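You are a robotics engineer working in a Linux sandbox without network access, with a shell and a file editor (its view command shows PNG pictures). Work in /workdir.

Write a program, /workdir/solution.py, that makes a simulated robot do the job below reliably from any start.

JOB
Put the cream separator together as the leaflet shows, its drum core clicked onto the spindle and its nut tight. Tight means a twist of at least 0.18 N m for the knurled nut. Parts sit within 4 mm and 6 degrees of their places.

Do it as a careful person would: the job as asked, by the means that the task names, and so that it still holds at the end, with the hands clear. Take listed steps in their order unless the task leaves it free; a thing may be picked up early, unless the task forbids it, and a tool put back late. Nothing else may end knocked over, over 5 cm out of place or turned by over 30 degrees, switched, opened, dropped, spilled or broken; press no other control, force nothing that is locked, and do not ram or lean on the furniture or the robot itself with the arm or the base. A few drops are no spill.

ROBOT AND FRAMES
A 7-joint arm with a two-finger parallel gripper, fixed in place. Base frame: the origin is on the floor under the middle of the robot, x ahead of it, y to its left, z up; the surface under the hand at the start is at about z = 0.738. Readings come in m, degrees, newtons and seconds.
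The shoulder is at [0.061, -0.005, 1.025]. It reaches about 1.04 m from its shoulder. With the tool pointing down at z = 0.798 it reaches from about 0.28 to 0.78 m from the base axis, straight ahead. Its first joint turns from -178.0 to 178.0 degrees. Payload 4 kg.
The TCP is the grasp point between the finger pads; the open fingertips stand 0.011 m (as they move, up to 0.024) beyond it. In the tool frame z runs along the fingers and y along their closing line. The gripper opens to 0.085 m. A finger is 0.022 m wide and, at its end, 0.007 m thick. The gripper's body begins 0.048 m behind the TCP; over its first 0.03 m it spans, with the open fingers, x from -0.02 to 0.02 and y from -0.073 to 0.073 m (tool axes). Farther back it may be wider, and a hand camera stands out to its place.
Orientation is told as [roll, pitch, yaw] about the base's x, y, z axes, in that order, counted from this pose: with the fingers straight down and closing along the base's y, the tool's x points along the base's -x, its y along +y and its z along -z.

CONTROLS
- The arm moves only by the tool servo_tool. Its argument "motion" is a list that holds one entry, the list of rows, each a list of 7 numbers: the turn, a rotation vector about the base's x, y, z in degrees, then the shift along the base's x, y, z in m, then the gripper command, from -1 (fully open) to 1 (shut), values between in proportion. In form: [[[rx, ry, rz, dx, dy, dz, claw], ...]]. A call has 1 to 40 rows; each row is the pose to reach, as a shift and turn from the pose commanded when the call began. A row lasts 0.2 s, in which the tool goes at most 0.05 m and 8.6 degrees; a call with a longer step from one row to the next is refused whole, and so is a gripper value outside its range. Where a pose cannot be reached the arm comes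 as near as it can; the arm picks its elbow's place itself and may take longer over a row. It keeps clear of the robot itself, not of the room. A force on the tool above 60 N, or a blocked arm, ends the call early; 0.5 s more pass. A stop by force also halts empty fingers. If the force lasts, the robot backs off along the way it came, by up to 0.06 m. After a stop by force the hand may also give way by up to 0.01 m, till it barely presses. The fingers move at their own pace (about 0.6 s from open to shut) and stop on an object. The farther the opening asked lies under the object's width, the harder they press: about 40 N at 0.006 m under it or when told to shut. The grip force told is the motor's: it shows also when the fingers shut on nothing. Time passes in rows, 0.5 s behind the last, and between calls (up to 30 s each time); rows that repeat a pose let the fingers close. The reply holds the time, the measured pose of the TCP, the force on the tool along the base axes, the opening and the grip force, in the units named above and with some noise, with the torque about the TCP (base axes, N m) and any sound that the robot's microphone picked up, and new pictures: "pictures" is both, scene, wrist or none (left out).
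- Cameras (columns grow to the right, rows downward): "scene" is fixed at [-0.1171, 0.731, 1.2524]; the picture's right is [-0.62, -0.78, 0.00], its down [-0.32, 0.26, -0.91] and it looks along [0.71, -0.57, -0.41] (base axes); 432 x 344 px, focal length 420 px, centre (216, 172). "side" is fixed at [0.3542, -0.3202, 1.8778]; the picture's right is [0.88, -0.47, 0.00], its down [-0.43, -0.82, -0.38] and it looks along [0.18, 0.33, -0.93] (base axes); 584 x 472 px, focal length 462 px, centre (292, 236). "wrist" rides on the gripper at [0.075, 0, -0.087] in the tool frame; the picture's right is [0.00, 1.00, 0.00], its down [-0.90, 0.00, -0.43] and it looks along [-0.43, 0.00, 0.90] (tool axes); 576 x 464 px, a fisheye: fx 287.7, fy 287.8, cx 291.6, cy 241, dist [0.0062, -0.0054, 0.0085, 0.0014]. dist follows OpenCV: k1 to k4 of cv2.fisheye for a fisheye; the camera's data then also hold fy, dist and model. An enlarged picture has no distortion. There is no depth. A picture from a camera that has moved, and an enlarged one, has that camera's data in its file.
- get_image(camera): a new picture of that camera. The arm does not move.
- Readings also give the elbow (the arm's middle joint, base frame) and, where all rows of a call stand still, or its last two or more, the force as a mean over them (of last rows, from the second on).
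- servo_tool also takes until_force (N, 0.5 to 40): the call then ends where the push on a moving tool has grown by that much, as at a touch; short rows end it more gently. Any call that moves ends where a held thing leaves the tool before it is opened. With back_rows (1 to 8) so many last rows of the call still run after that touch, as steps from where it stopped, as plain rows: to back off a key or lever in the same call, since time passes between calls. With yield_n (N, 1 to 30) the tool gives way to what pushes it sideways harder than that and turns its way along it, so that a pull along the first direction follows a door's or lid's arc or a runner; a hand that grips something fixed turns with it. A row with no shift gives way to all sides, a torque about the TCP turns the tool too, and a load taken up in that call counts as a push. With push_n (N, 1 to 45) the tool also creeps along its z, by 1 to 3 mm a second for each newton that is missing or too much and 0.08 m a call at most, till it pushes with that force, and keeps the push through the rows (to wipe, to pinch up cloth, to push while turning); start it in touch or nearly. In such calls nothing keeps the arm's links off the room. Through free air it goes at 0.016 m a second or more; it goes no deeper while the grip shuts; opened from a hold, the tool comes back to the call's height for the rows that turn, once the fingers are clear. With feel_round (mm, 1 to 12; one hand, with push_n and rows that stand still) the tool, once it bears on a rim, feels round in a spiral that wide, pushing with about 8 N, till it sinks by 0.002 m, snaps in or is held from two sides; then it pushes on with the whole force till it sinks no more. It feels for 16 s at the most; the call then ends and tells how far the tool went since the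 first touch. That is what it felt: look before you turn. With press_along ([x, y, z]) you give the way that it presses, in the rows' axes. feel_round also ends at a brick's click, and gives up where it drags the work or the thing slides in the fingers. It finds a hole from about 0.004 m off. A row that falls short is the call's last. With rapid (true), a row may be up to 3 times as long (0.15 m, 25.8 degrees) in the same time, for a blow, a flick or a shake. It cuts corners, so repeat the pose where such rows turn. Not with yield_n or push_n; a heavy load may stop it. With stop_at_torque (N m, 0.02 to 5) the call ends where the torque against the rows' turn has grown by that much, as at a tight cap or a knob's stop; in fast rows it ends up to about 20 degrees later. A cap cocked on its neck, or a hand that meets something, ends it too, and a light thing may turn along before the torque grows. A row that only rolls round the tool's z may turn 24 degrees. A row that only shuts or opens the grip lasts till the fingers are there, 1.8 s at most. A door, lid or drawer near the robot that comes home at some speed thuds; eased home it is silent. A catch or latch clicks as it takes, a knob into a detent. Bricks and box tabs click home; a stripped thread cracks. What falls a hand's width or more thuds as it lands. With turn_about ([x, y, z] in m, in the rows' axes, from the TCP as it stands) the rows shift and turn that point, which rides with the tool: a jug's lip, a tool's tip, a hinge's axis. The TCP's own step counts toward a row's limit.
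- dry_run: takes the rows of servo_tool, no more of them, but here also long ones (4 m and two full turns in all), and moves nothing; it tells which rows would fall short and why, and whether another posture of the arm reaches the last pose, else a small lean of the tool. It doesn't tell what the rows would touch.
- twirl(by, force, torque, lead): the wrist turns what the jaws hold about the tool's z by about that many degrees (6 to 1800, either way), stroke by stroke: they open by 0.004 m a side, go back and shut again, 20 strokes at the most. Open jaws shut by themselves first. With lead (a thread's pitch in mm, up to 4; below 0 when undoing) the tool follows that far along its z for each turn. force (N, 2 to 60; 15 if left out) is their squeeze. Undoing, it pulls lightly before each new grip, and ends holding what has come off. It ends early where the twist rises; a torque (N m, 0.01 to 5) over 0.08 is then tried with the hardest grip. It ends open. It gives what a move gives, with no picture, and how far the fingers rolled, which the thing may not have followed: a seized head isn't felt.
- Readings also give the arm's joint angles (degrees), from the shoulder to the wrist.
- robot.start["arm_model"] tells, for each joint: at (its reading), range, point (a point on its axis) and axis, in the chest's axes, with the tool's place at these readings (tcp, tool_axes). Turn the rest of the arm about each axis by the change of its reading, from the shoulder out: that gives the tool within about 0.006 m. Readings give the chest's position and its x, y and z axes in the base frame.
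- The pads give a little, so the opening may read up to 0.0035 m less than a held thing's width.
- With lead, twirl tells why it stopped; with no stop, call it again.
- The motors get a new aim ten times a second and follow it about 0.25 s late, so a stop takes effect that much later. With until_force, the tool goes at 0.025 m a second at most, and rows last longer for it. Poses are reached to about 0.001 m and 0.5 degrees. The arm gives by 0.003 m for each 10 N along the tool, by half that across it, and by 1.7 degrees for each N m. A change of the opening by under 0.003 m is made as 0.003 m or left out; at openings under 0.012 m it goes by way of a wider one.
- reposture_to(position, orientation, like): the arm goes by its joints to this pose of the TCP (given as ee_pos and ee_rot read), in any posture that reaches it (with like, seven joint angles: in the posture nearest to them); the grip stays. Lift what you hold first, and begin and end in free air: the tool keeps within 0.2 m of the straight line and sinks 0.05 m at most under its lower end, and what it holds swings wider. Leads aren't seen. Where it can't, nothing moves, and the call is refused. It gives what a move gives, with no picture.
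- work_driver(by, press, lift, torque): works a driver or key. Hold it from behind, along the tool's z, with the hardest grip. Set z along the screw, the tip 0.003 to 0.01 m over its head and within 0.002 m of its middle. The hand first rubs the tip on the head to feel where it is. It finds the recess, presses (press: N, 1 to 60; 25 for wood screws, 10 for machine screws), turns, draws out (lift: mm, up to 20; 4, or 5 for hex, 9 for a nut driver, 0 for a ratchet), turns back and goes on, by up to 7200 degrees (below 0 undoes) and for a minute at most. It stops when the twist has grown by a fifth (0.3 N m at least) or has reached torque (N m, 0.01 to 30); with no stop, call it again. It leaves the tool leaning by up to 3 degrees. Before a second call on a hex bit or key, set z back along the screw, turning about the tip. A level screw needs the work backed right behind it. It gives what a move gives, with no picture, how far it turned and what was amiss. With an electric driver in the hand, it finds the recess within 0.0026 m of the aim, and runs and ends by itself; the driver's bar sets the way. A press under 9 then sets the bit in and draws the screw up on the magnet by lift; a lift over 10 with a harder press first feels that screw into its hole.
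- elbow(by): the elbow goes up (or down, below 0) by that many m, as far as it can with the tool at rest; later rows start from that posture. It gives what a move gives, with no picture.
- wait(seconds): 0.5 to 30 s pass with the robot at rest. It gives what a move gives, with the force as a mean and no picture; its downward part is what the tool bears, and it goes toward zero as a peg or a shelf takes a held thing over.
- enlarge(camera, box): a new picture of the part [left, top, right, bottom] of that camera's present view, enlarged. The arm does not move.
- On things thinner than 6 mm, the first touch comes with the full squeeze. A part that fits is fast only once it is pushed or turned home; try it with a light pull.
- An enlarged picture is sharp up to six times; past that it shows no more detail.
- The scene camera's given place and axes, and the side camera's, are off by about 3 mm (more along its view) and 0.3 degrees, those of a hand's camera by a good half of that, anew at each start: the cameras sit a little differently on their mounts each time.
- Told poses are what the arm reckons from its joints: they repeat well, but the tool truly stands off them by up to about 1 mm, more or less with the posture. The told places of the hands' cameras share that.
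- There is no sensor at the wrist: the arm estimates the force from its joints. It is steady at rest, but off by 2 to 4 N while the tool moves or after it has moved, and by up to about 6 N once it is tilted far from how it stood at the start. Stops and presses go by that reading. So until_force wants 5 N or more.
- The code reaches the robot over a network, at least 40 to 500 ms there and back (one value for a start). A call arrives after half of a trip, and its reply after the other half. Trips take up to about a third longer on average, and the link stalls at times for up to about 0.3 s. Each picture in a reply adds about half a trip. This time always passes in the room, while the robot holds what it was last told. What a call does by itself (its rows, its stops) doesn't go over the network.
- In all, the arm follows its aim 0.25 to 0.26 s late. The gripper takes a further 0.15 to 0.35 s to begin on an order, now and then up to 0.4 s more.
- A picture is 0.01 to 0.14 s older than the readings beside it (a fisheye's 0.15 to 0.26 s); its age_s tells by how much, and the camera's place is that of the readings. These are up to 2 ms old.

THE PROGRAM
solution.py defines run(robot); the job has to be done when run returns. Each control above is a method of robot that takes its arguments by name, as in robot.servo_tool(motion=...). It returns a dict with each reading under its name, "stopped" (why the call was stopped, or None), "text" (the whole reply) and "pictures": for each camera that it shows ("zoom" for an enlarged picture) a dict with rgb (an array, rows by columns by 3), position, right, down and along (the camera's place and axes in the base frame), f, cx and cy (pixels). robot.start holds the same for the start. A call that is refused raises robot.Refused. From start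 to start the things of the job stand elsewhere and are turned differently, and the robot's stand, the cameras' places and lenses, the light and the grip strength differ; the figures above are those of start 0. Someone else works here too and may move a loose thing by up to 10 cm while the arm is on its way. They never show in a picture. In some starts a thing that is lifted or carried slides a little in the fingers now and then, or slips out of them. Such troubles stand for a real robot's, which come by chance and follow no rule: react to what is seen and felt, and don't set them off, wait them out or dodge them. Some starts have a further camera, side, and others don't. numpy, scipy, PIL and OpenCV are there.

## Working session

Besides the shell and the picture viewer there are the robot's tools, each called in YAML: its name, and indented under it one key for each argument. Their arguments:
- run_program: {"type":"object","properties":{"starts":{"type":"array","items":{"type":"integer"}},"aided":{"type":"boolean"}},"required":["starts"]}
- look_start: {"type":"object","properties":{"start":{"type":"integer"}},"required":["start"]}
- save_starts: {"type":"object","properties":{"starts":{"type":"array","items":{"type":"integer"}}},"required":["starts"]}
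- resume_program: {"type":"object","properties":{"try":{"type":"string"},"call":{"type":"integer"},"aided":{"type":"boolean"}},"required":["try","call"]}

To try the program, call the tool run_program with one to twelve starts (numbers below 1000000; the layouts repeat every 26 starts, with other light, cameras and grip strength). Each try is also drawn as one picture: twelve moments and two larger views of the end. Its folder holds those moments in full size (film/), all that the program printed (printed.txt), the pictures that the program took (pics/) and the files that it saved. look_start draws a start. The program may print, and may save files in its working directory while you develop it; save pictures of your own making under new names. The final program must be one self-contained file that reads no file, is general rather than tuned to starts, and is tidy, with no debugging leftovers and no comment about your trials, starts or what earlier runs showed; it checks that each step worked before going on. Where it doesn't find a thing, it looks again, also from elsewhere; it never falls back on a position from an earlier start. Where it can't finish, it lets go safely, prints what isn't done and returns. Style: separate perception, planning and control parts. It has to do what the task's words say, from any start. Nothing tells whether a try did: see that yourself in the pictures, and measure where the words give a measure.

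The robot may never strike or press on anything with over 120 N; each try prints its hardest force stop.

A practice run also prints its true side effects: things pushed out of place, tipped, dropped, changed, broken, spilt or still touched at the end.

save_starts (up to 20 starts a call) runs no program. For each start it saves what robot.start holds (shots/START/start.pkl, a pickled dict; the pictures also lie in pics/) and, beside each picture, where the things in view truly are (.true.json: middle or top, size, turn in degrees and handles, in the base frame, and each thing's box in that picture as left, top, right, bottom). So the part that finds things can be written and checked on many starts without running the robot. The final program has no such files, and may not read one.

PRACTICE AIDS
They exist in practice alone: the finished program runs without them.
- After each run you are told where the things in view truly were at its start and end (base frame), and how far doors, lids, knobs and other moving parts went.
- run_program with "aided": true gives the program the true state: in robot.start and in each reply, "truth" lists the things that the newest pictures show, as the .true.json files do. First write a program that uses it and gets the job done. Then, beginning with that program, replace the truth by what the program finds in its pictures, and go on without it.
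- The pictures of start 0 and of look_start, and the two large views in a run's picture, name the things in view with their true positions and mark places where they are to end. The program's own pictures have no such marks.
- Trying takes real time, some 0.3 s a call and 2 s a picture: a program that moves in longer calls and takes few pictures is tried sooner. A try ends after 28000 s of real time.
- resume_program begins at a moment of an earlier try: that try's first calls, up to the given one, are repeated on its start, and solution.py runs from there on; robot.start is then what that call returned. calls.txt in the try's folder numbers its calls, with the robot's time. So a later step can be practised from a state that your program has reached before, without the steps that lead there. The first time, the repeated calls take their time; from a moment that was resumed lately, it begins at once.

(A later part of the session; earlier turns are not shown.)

```bash
cd /workdir && ls && wc -l src/*.py dev/*.py && cat build.sh && cat src/a_geometry.py src/b_shapes.py
```

```text
__pycache__
build.sh
dev
my
pics
runs
shots
solution.py
src
start0
truth.py
  271 src/a_geometry.py
   64 src/b_shapes.py
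  212 src/c_perception.py
  220 src/d_search.py
   54 src/e_planning.py
   92 src/g_control.py
    8 src/z_debug.py
   34 dev/ba.py
   58 dev/basic.py
   28 dev/cam.py
   16 dev/det.py
   10 dev/lib.py
    6 dev/mont.py
   23 dev/pads.py
   34 dev/prof.py
   34 dev/prof2.py
   36 dev/rz.py
   22 dev/t_survey.py
 1222 total
#!/bin/bash
# usage: build.sh [extra files appended for practice]
cd /workdir; cat src/[a-y]_*.py "$@" > solution.py; python3 -m py_compile solution.py
"""Puts the cream separator together as its leaflet shows.

The file has five parts:
  models      poses, and the shapes of the parts and of the hand
  perception  finds those shapes in the pictures of the hand camera
  planning    chooses grasps and viewpoints that are in reach and touch nothing else
  control     moves the arm and the fingers
  job         the leaflet's steps, each checked before the next begins
Lengths are in metres and angles in degrees, but for the shape tables, which are in mm.
"""
import itertools
from dataclasses import dataclass

import cv2
import numpy as np
from scipy.spatial.transform import Rotation

# ----------------------------------------------------------------------------------------------
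# Models
# ----------------------------------------------------------------------------------------------

MM = 0.001
X, Y, Z = np.eye(3)
SHOULDER = np.array([0.06, 0.0, 1.025])


def turn(axis, degrees):
    return Rotation.from_rotvec(np.radians(degrees) * np.asarray(axis, float)).as_matrix()


def unit(vectors):
    return vectors / (np.linalg.norm(vectors, axis=-1, keepdims=True) + 1e-12)


def wrap(degrees, period=360.0):
    return (degrees + period / 2) % period - period / 2


def heading_of(vector):
    return float(np.degrees(np.arctan2(vector[1], vector[0])))


def angle_between(a, b):
    return float(np.degrees(np.arctan2(np.linalg.norm(np.cross(a, b)), np.dot(a, b))))


def swing(a, b):
    """The shortest rotation that takes direction a to direction b."""
    return turn(unit(np.cross(a, b)), angle_between(a, b))


def bearing(point):
    """The direction in which a point lies, seen from the shoulder."""
    return heading_of(point - SHOULDER)


def polar(radius, degrees, height):
    return np.append(SHOULDER[:2] + radius * turn(Z, degrees)[:2, 0], height)


def level_distance(a, b):
    return float(np.hypot(a[0] - b[0], a[1] - b[1]))


class Pose:
    """A place p and axes R."""

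    def __init__(self, p=(0, 0, 0), R=None):
        self.p = np.array(p, float)
        self.R = np.eye(3) if R is None else R

    def __call__(self, points):
        return np.asarray(points) @ self.R.T + self.p

    def __mul__(self, other):
        return Pose(self(other.p), self.R @ other.R)

    def local(self, points):
        return (np.asarray(points) - self.p) @ self.R

    def inverse(self):
        return Pose(-self.p @ self.R, self.R.T)

    def shifted(self, shift):
        return Pose(self.p + shift, self.R)

    def at_height(self, height):
        return Pose([self.p[0], self.p[1], height], self.R)

    def turned(self, rotation, about):
        return Pose(about + rotation @ (self.p - about), rotation @ self.R)

    def nudged(self, step, about):
        """Turned by the rotation vector step[3:] (radians) and shifted by step[:3]."""
        return self.turned(Rotation.from_rotvec(step[3:]).as_matrix(), about).shifted(step[:3])

    @property
    def yaw(self):
        return heading_of(self.R[:, 0])

    @property
    def tilt(self):
        return angle_between(self.R[:, 2], Z)


def line_points(a, b, spacing=2 * MM):
    """Points along a straight edge, and the edge's direction at each."""
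    count = max(2, int(np.linalg.norm(b - a) / spacing))
    share = (np.arange(count)[:, None] + 0.5) / count
    return a + share * (b - a), np.tile(unit(b - a), (count, 1))


class Lathe:
    """A solid of revolution. Its section is (radius, height) in mm, listed anticlockwise.

    Its sharp corners show as rims, but for the dull ones; marks are rims that are painted on.
    """

    CELL = 0.25 * MM
    MARGIN = 20 * MM

    def __init__(self, section, marks=(), dull=(), pose=None):
        self.section = np.array(section, float) * MM
        self.pose = pose or Pose()
        before = self.section - np.roll(self.section, 1, 0)
        after = np.roll(self.section, -1, 0) - self.section
        bend = unit(before)[:, 0] * unit(after)[:, 1] - unit(before)[:, 1] * unit(after)[:, 0]
        sharp = [corner for corner, sine in zip(section, bend)
                 if sine > 0.5 and corner[0] > 0 and corner not in dull]
        self.rims = np.array([*sharp, *marks]) * MM
        self.corner = self.section.max(0) + self.MARGIN
        cells = np.rint((self.section + [0, self.MARGIN]) / self.CELL).astype(np.int32)
        columns, rows = cells.max(0) + round(self.MARGIN / self.CELL) + 2
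        filled = cv2.fillPoly(np.zeros((rows, columns), np.uint8), [cells], 1)
        outside = cv2.distanceTransform(1 - filled, cv2.DIST_L2, 5)
        inside = cv2.distanceTransform(filled, cv2.DIST_L2, 5) - filled
        self.distances = (outside - inside) * self.CELL

    def distance(self, points):
        """Distance from the surface, below zero inside."""
        local = self.pose.local(points)
        radius, height = np.hypot(local[..., 0], local[..., 1]), local[..., 2]
        r, h = np.minimum(radius, self.corner[0]), np.clip(height, -self.MARGIN, self.corner[1])
        rows, columns = np.rint((h + self.MARGIN) / self.CELL), np.rint(r / self.CELL)
        near = self.distances[rows.astype(int), columns.astype(int)]
        return near + np.hypot(radius - r, height - h)

    def edges(self, eye):
        """Points and directions of the rims, and of the flanks as seen from the eye."""
        eye = self.pose.local(eye)
        pieces = []
        for radius, height in self.rims:
            angles = np.linspace(0, 2 * np.pi, int(30 + 1.3 * radius / MM), endpoint=False)
            out = np.column_stack([np.cos(angles), np.sin(angles), 0 * angles])
            pieces.append((radius * out + height * Z, np.cross(Z, out)))
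        for (r0, z0), (r1, z1) in zip(self.section, self.section[1:]):
            if z1 - z0 < 6 * MM:
                continue
            cosine = (r0 + (r1 - r0) * (eye[2] - z0) / (z1 - z0)) / (np.hypot(*eye[:2]) + 1e-9)
            for side in (-1, 1) if abs(cosine) < 0.9 else ():
                out = turn(Z, heading_of(eye) + side * np.degrees(np.arccos(cosine)))[:, 0]
                pieces.append(line_points(r0 * out + z0 * Z, r1 * out + z1 * Z))
        points, directions = (np.vstack(column) for column in zip(*pieces))
        return self.pose(points), directions @ self.pose.R.T


class Block:
    """A box between two corners, in mm."""

    def __init__(self, low, high):
        self.low, self.high = np.minimum(low, high) * MM, np.maximum(low, high) * MM
        self.corners = np.array(list(itertools.product(*zip(self.low, self.high))))

    def distance(self, points):
        beyond = np.maximum(self.low - points, points - self.high)
        return np.linalg.norm(np.maximum(beyond, 0), axis=-1) + np.minimum(beyond.max(-1), 0)

    def edges(self, eye):
        """The edges of the outline: those between a face that the eye sees and one it doesn't."""
        pieces = []
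        for a, b in itertools.combinations(self.corners, 2):
            seen = np.where(a == self.low, eye < self.low, eye > self.high)
            if np.sum(a != b) == 1 and np.sum(seen[a == b]) == 1:
                pieces.append(line_points(a + 0.1 * (b - a), b + 0.1 * (a - b)))
        return tuple(np.vstack(column) for column in zip(*pieces))

    def skin(self, spacing):
        axes = [np.linspace(a, b, int((b - a) / spacing) + 2) for a, b in zip(self.low, self.high)]
        points = np.array(list(itertools.product(*axes)))
        return points[self.distance(points) > -1e-6]


class Wire:
    """Straight edges, each from one point to another in mm, with no body."""

    def __init__(self, lines):
        pieces = [line_points(np.array(a) * MM, np.array(b) * MM, MM) for a, b in lines]
        self.points, self.directions = (np.vstack(column) for column in zip(*pieces))

    def distance(self, points):
        return np.ones(points.shape[:-1])

    def edges(self, eye):
        return self.points, self.directions


@dataclass(eq=False)
class Shape:
    """A kind of part, with its origin in the middle of its foot."""

    name: str
    solids: list
    signature: tuple = None  # height and radii, in mm, of the rims by which it is spotted
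    colour: str = None
    period: float = None     # the turn after which it looks the same; None for a round part

    def __post_init__(self):
        self.points = np.vstack([solid.edges(np.array([0.1, 0.3, 1]))[0] for solid in self.solids])
        self.height = self.points[:, 2].max()

    @property
    def radius(self):
        return self.solids[0].section[:, 0].max()

    def distance(self, points):
        return np.min([solid.distance(points) for solid in self.solids], axis=0)


@dataclass(eq=False)
class Thing:
    """A part at a pose, and how well the pictures bear that out (0 to 1)."""

    shape: Shape
    pose: Pose
    match: float = 0.0

    @property
    def middle(self):
        return self.pose(self.shape.height / 2 * Z)

    @property
    def points(self):
        return self.pose(self.shape.points)

    def distance(self, points):
        return self.shape.distance(self.pose.local(points))

    def hides(self, points, eye):
        """For each point, whether this thing stands between it and the eye."""
        size = np.linalg.norm(self.points - self.middle, axis=1).max()
        ways = unit(eye - points)
        nearest = np.sum((self.middle - points) * ways, axis=1)
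        close = np.linalg.norm(points + nearest[:, None] * ways - self.middle, axis=1) < size
        close &= nearest > -size
        steps = np.maximum(nearest[close, None] - size, MM) + np.arange(0, 2 * size, 1.5 * MM)
        hidden = np.zeros(len(points), bool)
        samples = points[close, None] + steps[..., None] * ways[close, None]
        hidden[close] = self.distance(samples).min(1) < -0.3 * MM
        return hidden

    def outline(self, eye, others=()):
        """The edge points that show from the eye, with their directions."""
        pieces = [solid.edges(self.pose.local(eye)) for solid in self.shape.solids]
        points, directions = (np.vstack(column) for column in zip(*pieces))
        points, directions = self.pose(points), directions @ self.pose.R.T
        for thing in (self, *others):
            shown = ~thing.hides(points, eye)
            points, directions = points[shown], directions[shown]
        return points, directions


SPOUT_WALL = [(62, 6), (62, 0), (62.4, 0), (62.4, 6), (66, 6), (66, 32), (63.5, 32), (63.5, 8)]
SPOUT_TUBE = Lathe([(0, -1), (7.8, 0), (7.8, 64.4), (0, 64.4)], dull=[(7.8, 0)],
                   pose=Pose([65 * MM, 0, 18.4 * MM], turn(Y, 95.6)))

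HOUSING = Shape("motor housing", [Lathe(
    [(0, 0), (71, 0), (74.7, 10), (71.7, 57), (66, 66), (65.9, 95.5), (63, 95.2), (63, 66),
     (11.6, 66), (11.6, 77.5), (4.5, 77.5), (4.5, 92), (2, 97), (0, 97)],
    dull=[(71, 0), (2, 97)])], (95, [62.5, 66]))
CORE = Shape("drum core", [Lathe(
    [(0, 0), (41, 0), (41, 7), (15, 7), (15, 26), (9.6, 26), (9.6, 90), (7.5, 92.6), (0, 92.6)],
    marks=[(34.6, 7.3), (36.4, 7.3)])], (7, [34, 37, 41]))
DISC = Shape("cone disc", [Lathe(
    [(26, 0), (34, 0), (18, 20), (15, 20), (15, 30), (10.5, 30), (10.5, 19)], dull=[(26, 0)])],
    (30, [10.5, 15]))
HOOD = Shape("drum hood", [Lathe(
    [(37, 0), (40, 0), (40, 30.2), (19, 59), (16, 59), (16, 69), (10.5, 69), (10.5, 57), (37, 28)],
    dull=[(37, 0)])], (69, [10.5, 16]))
NUT = Shape("knurled nut", [Lathe([(10.2, 0), (17, 0), (17, 12), (10.2, 12)])],
            (12, [10, 17]), "yellow")
MILK_SPOUT = Shape("milk spout", [Lathe(
    SPOUT_WALL + [(46.5, 8), (46.5, 20), (44, 20), (44, 6)], dull=[(62, 0)]), SPOUT_TUBE],
    (32, [63, 66]), "blue", 360)
CREAM_SPOUT = Shape("cream spout", [Lathe(
    SPOUT_WALL + [(47, 8), (34.3, 24), (32, 24), (44, 6)], dull=[(62, 0), (44, 6)]), SPOUT_TUBE],
    (32, [63, 66]), "yellow", 360)
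CHAMBER = Shape("float chamber", [Lathe(
    [(0, 0), (62.4, 0), (62.4, 6), (65.6, 6.3), (38, 38), (38, 72), (35.2, 72), (35.2, 40),
     (0, 40)], dull=[(62.4, 0)])], (72, [35, 38]))
FLOAT = Shape("orange float", [Lathe([(0, 0), (29, 0), (29, 12), (7, 12), (7, 26), (0, 26)])],
              (12, [29]), "red")
HOPPER = Shape("milk hopper", [Lathe(
    [(8.3, 0), (34, 0), (34, 6), (42, 6), (73, 30), (85, 78), (82.2, 78), (70.5, 31), (41, 9),
     (13.3, 9), (13.3, 24), (10, 24), (8.3, 21.4)], dull=[(73, 30), (10, 24)])], (78, [85]))
STOPPER = Shape("red stopper", [Lathe(
    [(0, 0), (7.3, 0), (7.6, 18), (12.6, 18), (12.6, 22.5), (4.5, 22.5), (4.5, 80), (0, 80)],
    dull=[(4.5, 80)]), Block((-15.4, -5.6, 78.6), (15.4, 5.6, 97.4))], None, "red", 180)
STAND = Shape("wooden stand", [Lathe(
    [(0, 0), (24, 0), (24, 20), (9.5, 20), (9.5, 4), (0, 4)])], (20, [9.5, 24]))

FULL_OPENING = 0.085
CAMERA = Pose([0.0748, 0, -0.0878], turn(Y, -25.5) @ turn(Z, 90))


def fingertip(opening):
    """How far the fingertips stand beyond the TCP: the fingers swing forward as they shut."""
    return float(np.sqrt(0.0575 ** 2 - (opening / 2 - 0.0055) ** 2) - 0.033)


def finger_blocks(opening):
    """Pads, knuckles and links of both fingers, in the tool frame."""
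    pad, tip = opening / 2 / MM, fingertip(opening) / MM
    spans = [(11, pad, pad + 8, tip - 38, tip),
             (14, pad + 1, pad + 20, tip - 46, tip - 35),
             (20, pad + 1, pad + 31, tip - 60, tip - 42),
             (20, min(pad, 12), max(pad + 31, 52), -85, tip - 60)]
    return [Block((-half, side * inner, back), (half, side * outer, front))
            for half, inner, outer, back, front in spans for side in (-1, 1)]


PALM = Block((-38, -43, -140), (38, 43, -64))
WRIST_BLOCKS = [Block((38, -26, -125), (100, 26, -75)), Block((-46, -46, -310), (46, 46, -140)),
                Block((46, -48, -185), (85, 48, -140))]
```

```bash
cd /workdir && cat src/c_perception.py src/d_search.py
```

```text
# ----------------------------------------------------------------------------------------------
# Perception
# ----------------------------------------------------------------------------------------------

SHIFTS, TURNS = np.eye(6)[:3], np.eye(6)[3:]


def colour_share(rgb, colour):
    """How much each colour value is of the named hue, from 0 to 1, whatever its brightness."""
    red, green, blue = np.moveaxis(rgb / (rgb.max(-1, keepdims=True) + 8.0), -1, 0)
    if colour == "blue":
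        amount = np.minimum(blue - red - 0.15, 2 * (blue - green) + 0.2)
    elif colour == "yellow":
        amount = np.minimum(np.minimum(red, green) - blue - 0.2, red - blue - 0.35)
    else:
        amount = red - np.maximum(green, blue) - 0.35
    return np.clip(amount / 0.2, 0, 1).astype(np.float32)


class Lens:
    """Maps points in a camera's own frame to pixels."""

    def __init__(self, picture):
        self.focal = np.array([picture["f"], picture.get("fy", picture["f"])])
        self.centre = np.array([picture["cx"], picture["cy"]]) - 0.5
        self.fisheye = picture["dist"] if picture.get("model") == "fisheye" else None
        self.size = np.array(picture["rgb"].shape[1::-1])

    def __call__(self, points):
        across, depth = points[..., :2], points[..., 2:]
        if self.fisheye is None:
            return self.centre + self.focal * across / np.maximum(depth, 5 * MM)
        off_axis = np.hypot(across[..., :1], across[..., 1:]) + 1e-9
        angle = np.arctan2(off_axis, depth)
        bent = angle * np.polyval([*self.fisheye[::-1], 1], angle ** 2)
        return self.centre + self.focal * across * bent / off_axis


class View:
    """One picture of the hand camera. mount is the camera's true pose in its told frame."""

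    def __init__(self, picture, opening, mount):
        left, _, right = np.linalg.svd(
            np.column_stack([picture["right"], picture["down"], picture["along"]]))
        self.told = Pose(picture["position"], left @ right)
        self.camera = self.told * mount
        self.lens = Lens(picture)
        self.rgb = picture["rgb"].astype(np.float32)
        self.tones = np.sqrt(self.rgb * 110 / np.percentile(self.rgb, 60).clip(50, 200) + 10)
        self.clear = self._clear_of_hand(opening, CAMERA * mount)
        self._fields = {}

    def _clear_of_hand(self, opening, camera):
        clear = np.ones(self.rgb.shape[:2], np.uint8)
        if self.lens.fisheye is not None:
            clear = cv2.circle(0 * clear, self.lens.centre.astype(int).tolist(),
                               int(1.08 * self.lens.focal[0]), 1, -1)
        for block in (*finger_blocks(opening), PALM):
            grown = Block(block.low / MM - 1, block.high / MM + 1)
            pixels = self.lens(camera.local(grown.corners)).astype(np.int32)
            cv2.fillConvexPoly(clear, cv2.convexHull(pixels), 0)
        return clear

    def project(self, points):
        return self.lens(self.camera.local(points))

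    def pixel_size(self, point):
        """What one pixel spans at that point."""
        across = self.camera.R[:, 0] * MM
        return MM / np.linalg.norm(self.project(point + across) - self.project(point))

    @staticmethod
    def sample(image, pixels):
        grid = np.asarray(pixels, np.float32).reshape(len(pixels), -1, 2)
        values = cv2.remap(image, grid, None, cv2.INTER_LINEAR) if len(grid) else image[:0]
        return values.reshape(pixels.shape[:-1] + image.shape[2:])

    def shows(self, points):
        return self.sample(self.clear, self.project(points)) > 0

    def field(self, blur):
        blur = round(2 * blur) / 2
        if blur not in self._fields:
            self._fields[blur] = edge_field(self.tones, blur) * self.clear[..., None]
        return self._fields[blur]


def edge_field(tones, blur, faint=0.5):
    """Cosine and sine of twice the gradient's angle, near zero where the gradient is faint."""
    smooth = cv2.GaussianBlur(tones, (0, 0), blur)
    gx, gy = (cv2.Sobel(smooth, -1, *order, scale=blur * 0.3) for order in ((1, 0), (0, 1)))
    xx, yy, xy = (np.einsum("ijk,ijk->ij", a, b) for a, b in ((gx, gx), (gy, gy), (gx, gy)))
    return np.dstack([xx - yy, 2 * xy]) / (xx + yy + faint ** 2)[..., None]


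def motion_rates(view, points, about):
    """How the points' pixels move with a small shift and turn: an array of (point, 2, 6)."""
    pixels = view.project(points)
    by_shift = np.stack([view.project(points + 1e-5 * axis) - pixels for axis in (X, Y, Z)], -1)
    by_shift /= 1e-5
    return np.concatenate([by_shift, np.cross((points - about)[:, None], by_shift)], -1)


class Trace:
    """A thing's outline laid over one view, and the edges that the picture has near it."""

    def __init__(self, thing, view, others=()):
        points, directions = thing.outline(view.camera.p, others)
        shown = view.shows(points)
        self.view = view
        self.points = thing.pose.local(points[shown])
        self.directions = directions[shown] @ thing.pose.R
        self.pixel = view.pixel_size(thing.middle)
        self.lay(thing)

    def lay(self, thing):
        points = thing.pose(self.points)
        self.pixels = self.view.project(points)
        self.rates = motion_rates(self.view, points, thing.middle)
        along = unit(np.einsum("nij,nj->ni", self.rates[..., :3], self.directions @ thing.pose.R.T))
        self.normals = along[:, ::-1] * [1, -1]
        self.slopes = np.einsum("ni,nij->nj", self.normals, self.rates) * self.pixel

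    def votes(self, steps, spacing):
        """For each trial step, how well the picture's edges line up with the moved outline."""
        some = slice(None, None, 1 + len(self.points) // 250)
        pixels = self.pixels[some] + np.einsum("nij,sj->sni", self.rates[some], steps)
        found = View.sample(self.view.field(max(1.0, 0.4 * spacing / self.pixel)), pixels)
        nx, ny = self.normals[some].T
        agreement = found[..., 0] * (nx * nx - ny * ny) + found[..., 1] * 2 * nx * ny
        return agreement.mean(1) * len(self.points)

    def gaps(self, span):
        """For each outline point, the way along its normal to an edge: infinite if none is near."""
        reach = int(np.ceil(span / self.pixel)) + 2
        offsets = np.arange(-reach - 3, reach + 4)
        pixels = self.pixels[:, None] + offsets[:, None] * self.normals[:, None]
        aside = 1.5 * self.normals[:, None, ::-1] * [1, -1]
        left, mid, right = (View.sample(self.view.tones, pixels + k * aside) for k in (-1, 0, 1))
        line = (left + mid + right) / 3
        across = np.linalg.norm(line[:, 4:] + line[:, 3:-1] - line[:, 1:-3] - line[:, :-4], axis=-1)
        along = 2 * np.linalg.norm(right - left, axis=-1)[:, 3:-3]
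        before, strength, after = across[:, :-2], across[:, 1:-1], across[:, 2:]
        peak = (strength >= before) & (strength > after) & (strength > np.maximum(0.7, 1.5 * along))
        places = offsets[3:-3] + 0.5 * (after - before) / (2 * strength - before - after + 1e-6)
        places = np.where(peak, places * self.pixel, np.inf)
        worth = np.sqrt(strength) * np.exp(-(places / max(span, 2 * self.pixel)) ** 2 * 2)
        return places[np.arange(len(places)), worth.argmax(1)]

    def equations(self, span):
        """Weighted linear equations for the step that brings the outline onto the edges."""
        gaps = self.gaps(span)
        near = np.isfinite(gaps)
        weights = 1 / (1 + (gaps[near] / max(0.4 * span, 0.7 * self.pixel)) ** 2)
        weights /= max(self.pixel, 0.2 * MM)
        return self.slopes[near] * weights[:, None], gaps[near] * weights

    def hits(self):
        limit = max(0.4 * MM, 0.8 * self.pixel)
        return np.abs(self.gaps(limit)) < limit


def lay_over(thing, views, others=()):
    traces = [Trace(thing, view, others) for view in views]
    return [trace for trace in traces if len(trace.points) > 20]


def settle(thing, traces, freedoms):
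    """Moves the thing, in the ways that it is free to move, until its outline lies on the edges."""
    for span in (1.2 * MM, 1.2 * MM, 0.8 * MM, 0.8 * MM, 0.5 * MM, 0.5 * MM):
        for trace in traces:
            trace.lay(thing)
        slopes, gaps = (np.concatenate(column)
                        for column in zip(*(trace.equations(span) for trace in traces)))
        slopes = slopes @ freedoms.T
        damping = freedoms @ np.diag([1 / MM] * 3 + [1 / 0.03] * 3) ** 2 @ freedoms.T
        step = np.linalg.solve(slopes.T @ slopes + damping, slopes.T @ gaps) @ freedoms
        thing = Thing(thing.shape, thing.pose.nudged(step, thing.middle))
    for trace in traces:
        trace.lay(thing)
    thing.match = float(np.concatenate([trace.hits() for trace in traces]).mean())
    return thing


def fit(guess, views, freedoms, search=(), others=(), spacing=MM):
    """The pose near a guess that matches the views best.

    search lists the motions, each as long as it may be, that are combed through first.
    """
    traces = lay_over(guess, views, others)
    if not traces:
        return Thing(guess.shape, guess.pose)
    if not len(search):
        return settle(guess, traces, freedoms)
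    grids = []
    for motion in search:
        travel = max(np.percentile(np.abs(trace.slopes @ motion), 90) for trace in traces)
        grids.append(np.linspace(-1, 1, 2 * int(np.ceil(travel / spacing)) + 1))
    shares = np.array(list(itertools.product(*grids)))
    steps = shares @ np.array(search)
    votes = sum(trace.votes(steps, spacing) for trace in traces)
    cells = shares * [(len(grid) - 1) / 2 for grid in grids]
    fits = []
    for _ in range(3):
        best = votes.argmax()
        start = Thing(guess.shape, guess.pose.nudged(steps[best], guess.middle))
        fits.append(settle(start, traces, freedoms))
        votes[np.abs(cells - cells[best]).max(1) < 1.5] = -np.inf
    best = max(fits, key=lambda thing: thing.match)
    return fit(best, views, freedoms, others=others)


class Chart:
    """Wide views merged into maps of the work area as seen from above."""

    CELL = 1.5 * MM
    ORIGIN = np.array([-0.15, -0.8])
    SIZE = (1200, 848)

    def __init__(self, views):
        self.views = views
        self._rims = {}

    def cells(self, points):
        return (np.asarray(points)[..., :2] - self.ORIGIN) / self.CELL

    def layers(self, height):
        """Each view redrawn onto the level at that height: its window, pixels and weights."""
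        for view in self.views:
            middle = (self.cells(view.camera.p) // 8).astype(int)[::-1]
            low, high = (np.clip(8 * (middle + half), 0, self.SIZE) for half in (-40, 40))
            rows, columns = np.mgrid[low[0]:high[0]:8, low[1]:high[1]:8] + 3.5
            points = np.dstack([columns * self.CELL + self.ORIGIN[0],
                                rows * self.CELL + self.ORIGIN[1], 0 * rows + height])
            steepness = unit(view.camera.p - points)[..., 2:] ** 4
            coarse = np.dstack([view.project(points), steepness]).astype(np.float32)
            fine = cv2.resize(coarse, None, fx=8, fy=8)
            weights = fine[..., 2] * View.sample(view.clear, fine[..., :2])
            yield view, np.s_[low[0]:high[0], low[1]:high[1]], fine[..., :2], weights

    def merged(self, height, measure, depth):
        total, weight = np.zeros((*self.SIZE, depth), np.float32), np.zeros(self.SIZE, np.float32)
        for view, window, pixels, weights in self.layers(height):
            total[window] += np.atleast_3d(measure(view, pixels)) * weights[..., None]
            weight[window] += weights
        return total / (weight[..., None] + 0.3)

    def colour(self, height, colour):
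        return self.merged(
            height, lambda view, at: View.sample(colour_share(view.rgb, colour), at), 1)[..., 0]

    def circles(self, height, radii):
        """How well circles of these radii round each cell lie on edges."""
        if height not in self._rims:
            self._rims[height] = self.merged(
                height, lambda view, at: edge_field(View.sample(view.tones, at), 0.6, 1.0), 2)
        half = int(max(radii) / self.CELL) + 3
        rows, columns = np.mgrid[-half:half + 1, -half:half + 1]
        ring = sum(np.exp(-(np.hypot(rows, columns) - radius / self.CELL) ** 2) / radius
                   for radius in radii)
        angle = 2 * np.arctan2(rows, columns)
        return sum(cv2.filter2D(self._rims[height][..., k], -1, ring * wave(angle) / ring.sum())
                   for k, wave in enumerate((np.cos, np.sin)))

    def bare(self, table):
        """Where the table top itself shows: there, and only there, two views share its grain."""
        grains = []
        for view, window, pixels, weights in self.layers(table):
            grey = np.log(View.sample(view.tones, pixels).sum(-1) + 1)
            grain = cv2.GaussianBlur(grey, (0, 0), 1) - cv2.GaussianBlur(grey, (0, 0), 2.5)
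            grains.append(np.zeros(self.SIZE, np.float32))
            grains[-1][window] = np.sign(grain) * (weights > 0.1)
        bare = np.zeros(self.SIZE, np.uint8)
        for a, b in itertools.combinations(grains, 2):
            bare |= cv2.blur(a * b, (17, 17)) > 0.5
        _, labels, stats, _ = cv2.connectedComponentsWithStats(bare)
        return (bare > 0) & (stats[labels, cv2.CC_STAT_AREA] * self.CELL ** 2 > 0.004)

    def peaks(self, scores, count):
        """The best places of a map, and their scores."""
        scores = scores.copy()
        for _ in range(count):
            _, score, _, cell = cv2.minMaxLoc(scores)
            yield self.ORIGIN + np.array(cell) * self.CELL, score
            cv2.circle(scores, cell, 10, -1, -1)


def best_views(views, point, count=3):
    showing = [view for view in views if view.shows(point[None])[0]]
    return sorted(showing, key=lambda view: np.linalg.norm(view.camera.p - point))[:count]


def colour_at(views, points, colour):
    """The share of that colour at the points, as a mean over the views that show each."""
    shown = np.array([view.shows(points) for view in views])
    shares = [colour_share(View.sample(view.rgb, view.project(points)), colour) for view in views]
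    return np.sum(shares * shown, axis=0) / np.maximum(shown.sum(0), 1)


def colour_bearing(views, pose, probes, colour, width):
    """The turn of a pose about its axis that brings the probes onto a patch of that colour.

    width is how many degrees the patch spans. Also tells how much of the colour is there.
    """
    points = np.array([pose(probes @ turn(Z, angle).T) for angle in range(360)])
    shares = colour_at(views, points, colour).mean(1)
    window = np.abs(wrap(np.arange(360)[:, None] - np.arange(360)))
    inside = (window <= width / 2) @ shares / (width + 1)
    beside = (np.abs(window - width / 2 - 3) < 3) @ shares / (width + 1)
    best = np.argmax(inside - beside)
    return pose * Pose(R=turn(Z, best)), inside[best]


def face_housing(views, housing):
    """Turns the housing's x axis to the middle of its blue label."""
    probes = np.array([(74.1, 0, 21), (73.5, 0, 32.5), (72.6, 0, 46.5)]) * MM
    before = [view for view in views
              if level_distance(view.camera.p, SHOULDER) < level_distance(housing.pose.p, SHOULDER)
              - 0.1]
    facing = best_views(before, housing.middle, 1)
    pose, share = colour_bearing(facing, housing.pose, probes, "blue", 80)
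    return Thing(HOUSING, pose, share)


def aim_tube(views, spout):
    """Turns a spout's x axis to its tube."""
    probes = SPOUT_TUBE.pose(np.arange(15, 60, 5)[:, None] * MM * Z)
    pose, _ = colour_bearing(views, spout.pose, probes, spout.shape.colour, 8)
    return Thing(spout.shape, pose)


def colouring(thing, views):
    """How much of a thing shows its own colour; 1 for things that have none."""
    if thing.shape.colour is None or not views:
        return 1.0
    around = (thing.shape.points[::3, None] + 1.2 * MM * np.vstack([np.eye(3), -np.eye(3)])[None]
              - MM * Z).reshape(-1, 3)
    inside = around[thing.shape.distance(around) < -0.4 * MM]
    return float(colour_at(views, thing.pose(inside), thing.shape.colour).mean())


def on_table(thing, table):
    """The same thing, raised or lowered until it rests on the table."""
    return Thing(thing.shape, thing.pose.shifted((table - thing.points[:, 2].min()) * Z))


def fit_on_table(guess, views, reach, others=()):
    """Fits a thing that rests on the table: it can only shift and turn on it."""
    search = list(SHIFTS[:2] * reach)
    if guess.shape.period is None and guess.pose.tilt < 1:
        return fit(guess, views, SHIFTS[:2], search, others)
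    freedoms = np.vstack([SHIFTS[:2], TURNS[2]])
    if SPOUT_TUBE in guess.shape.solids:
        guess = aim_tube(views, fit(guess, views, SHIFTS[:2], search, others))
        return fit(guess, views, freedoms, [TURNS[2] * 0.04], others)
    return fit(guess, views, freedoms, [*search, TURNS[2] * 0.2], others)


def spot_housing(views, table):
    """Finds the motor housing; its foot tells the table's height."""
    chart, (height, radii), fits = Chart(views), HOUSING.signature, []
    for level in table + np.arange(-12, 13, 6) * MM:
        for place, _ in chart.peaks(chart.circles(level + height * MM, np.array(radii) * MM), 2):
            guess = Thing(HOUSING, Pose([*place, level]))
            showing = best_views(views, guess.middle)
            if len(showing) > 1:
                fits.append(fit(guess, showing, SHIFTS, SHIFTS * 4 * MM, spacing=1.5 * MM))
    return max(fits, key=lambda thing: thing.match, default=None)


def stopper_guesses(chart, table):
    """Red patches at the height of a standing stopper's handle, and of a lying one's."""
    handle = 88 * MM * Z
    for attitude, yaws in ((np.eye(3), range(0, 180, 20)), (turn(X, 93), range(0, 360, 10))):
        level = on_table(Thing(STOPPER, Pose(R=attitude)), table).pose(handle)[2]
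        red = chart.colour(level, "red")
        patches = cv2.GaussianBlur(red, (0, 0), 3.5) - cv2.GaussianBlur(red, (0, 0), 12)
        for place, score in chart.peaks(patches, 8):
            middle = np.append(place, level)
            views = best_views(chart.views, middle)
            things = [Thing(STOPPER, Pose(middle, turn(Z, yaw) @ attitude) * Pose(-handle))
                      for yaw in yaws]
            if score > 0.12:
                yield max(things, key=lambda thing: colouring(thing, views)), min(score, 0.3)


def guesses(shape, chart, table):
    if shape is STOPPER:
        yield from stopper_guesses(chart, table)
        return
    height, radii = shape.signature
    for place, score in chart.peaks(chart.circles(table + height * MM, np.array(radii) * MM), 8):
        if score > 0.1:
            yield Thing(shape, Pose([*place, table])), score


def overlaps(thing, others):
    return any(level_distance(thing.middle, other.middle) < 0.7 * other.shape.radius
               or np.mean(other.distance(thing.points) < -2 * MM) > 0.05 for other in others)


def spot(shape, chart, table, known):
    """The things of that shape on the table apart from the known ones, the likeliest first."""
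    found = []
    for guess, score in guesses(shape, chart, table):
        views = best_views(chart.views, guess.middle)
        if views and not overlaps(guess, known):
            thing = fit_on_table(guess, views, 3 * MM, known)
            thing.match = (thing.match + score) / 2 * min(1.0, 2 * colouring(thing, views))
            found.append(thing)
    return sorted(found, key=lambda thing: -thing.match)


def calibrate(housing, views):
    """How the camera sits on its mount, from views of the fixed housing from several sides."""
    sightings = [fit(housing, [view], SHIFTS, SHIFTS * 6 * MM) for view in views]
    seen = [(view, thing) for view, thing in zip(views, sightings) if thing.match > 0.35]
    rim = HOUSING.signature[0] * MM * Z
    rows = [np.hstack([np.diag([1 / 0.002] * 3 + [1 / 0.003] * 3), np.zeros((6, 3))])]
    values = [np.zeros(6)]
    for view, thing in seen:
        point = view.camera.local(thing.pose(rim))
        sight = view.told.R @ unit(point)
        weight = (np.eye(3) - 0.6 * np.outer(sight, sight)) / (0.2 * MM)
        by_turn = view.told.R @ np.cross(np.eye(3), point).T
        rows.append(weight @ np.hstack([view.told.R, by_turn, -np.eye(3)]))
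        values.append(weight @ -view.told(point))
    solution = np.linalg.lstsq(np.vstack(rows), np.concatenate(values), rcond=None)[0]
    mount = Pose().nudged(solution[:6], np.zeros(3))
    return mount, Thing(HOUSING, Pose(solution[6:] - rim), len(seen) / len(views))
```

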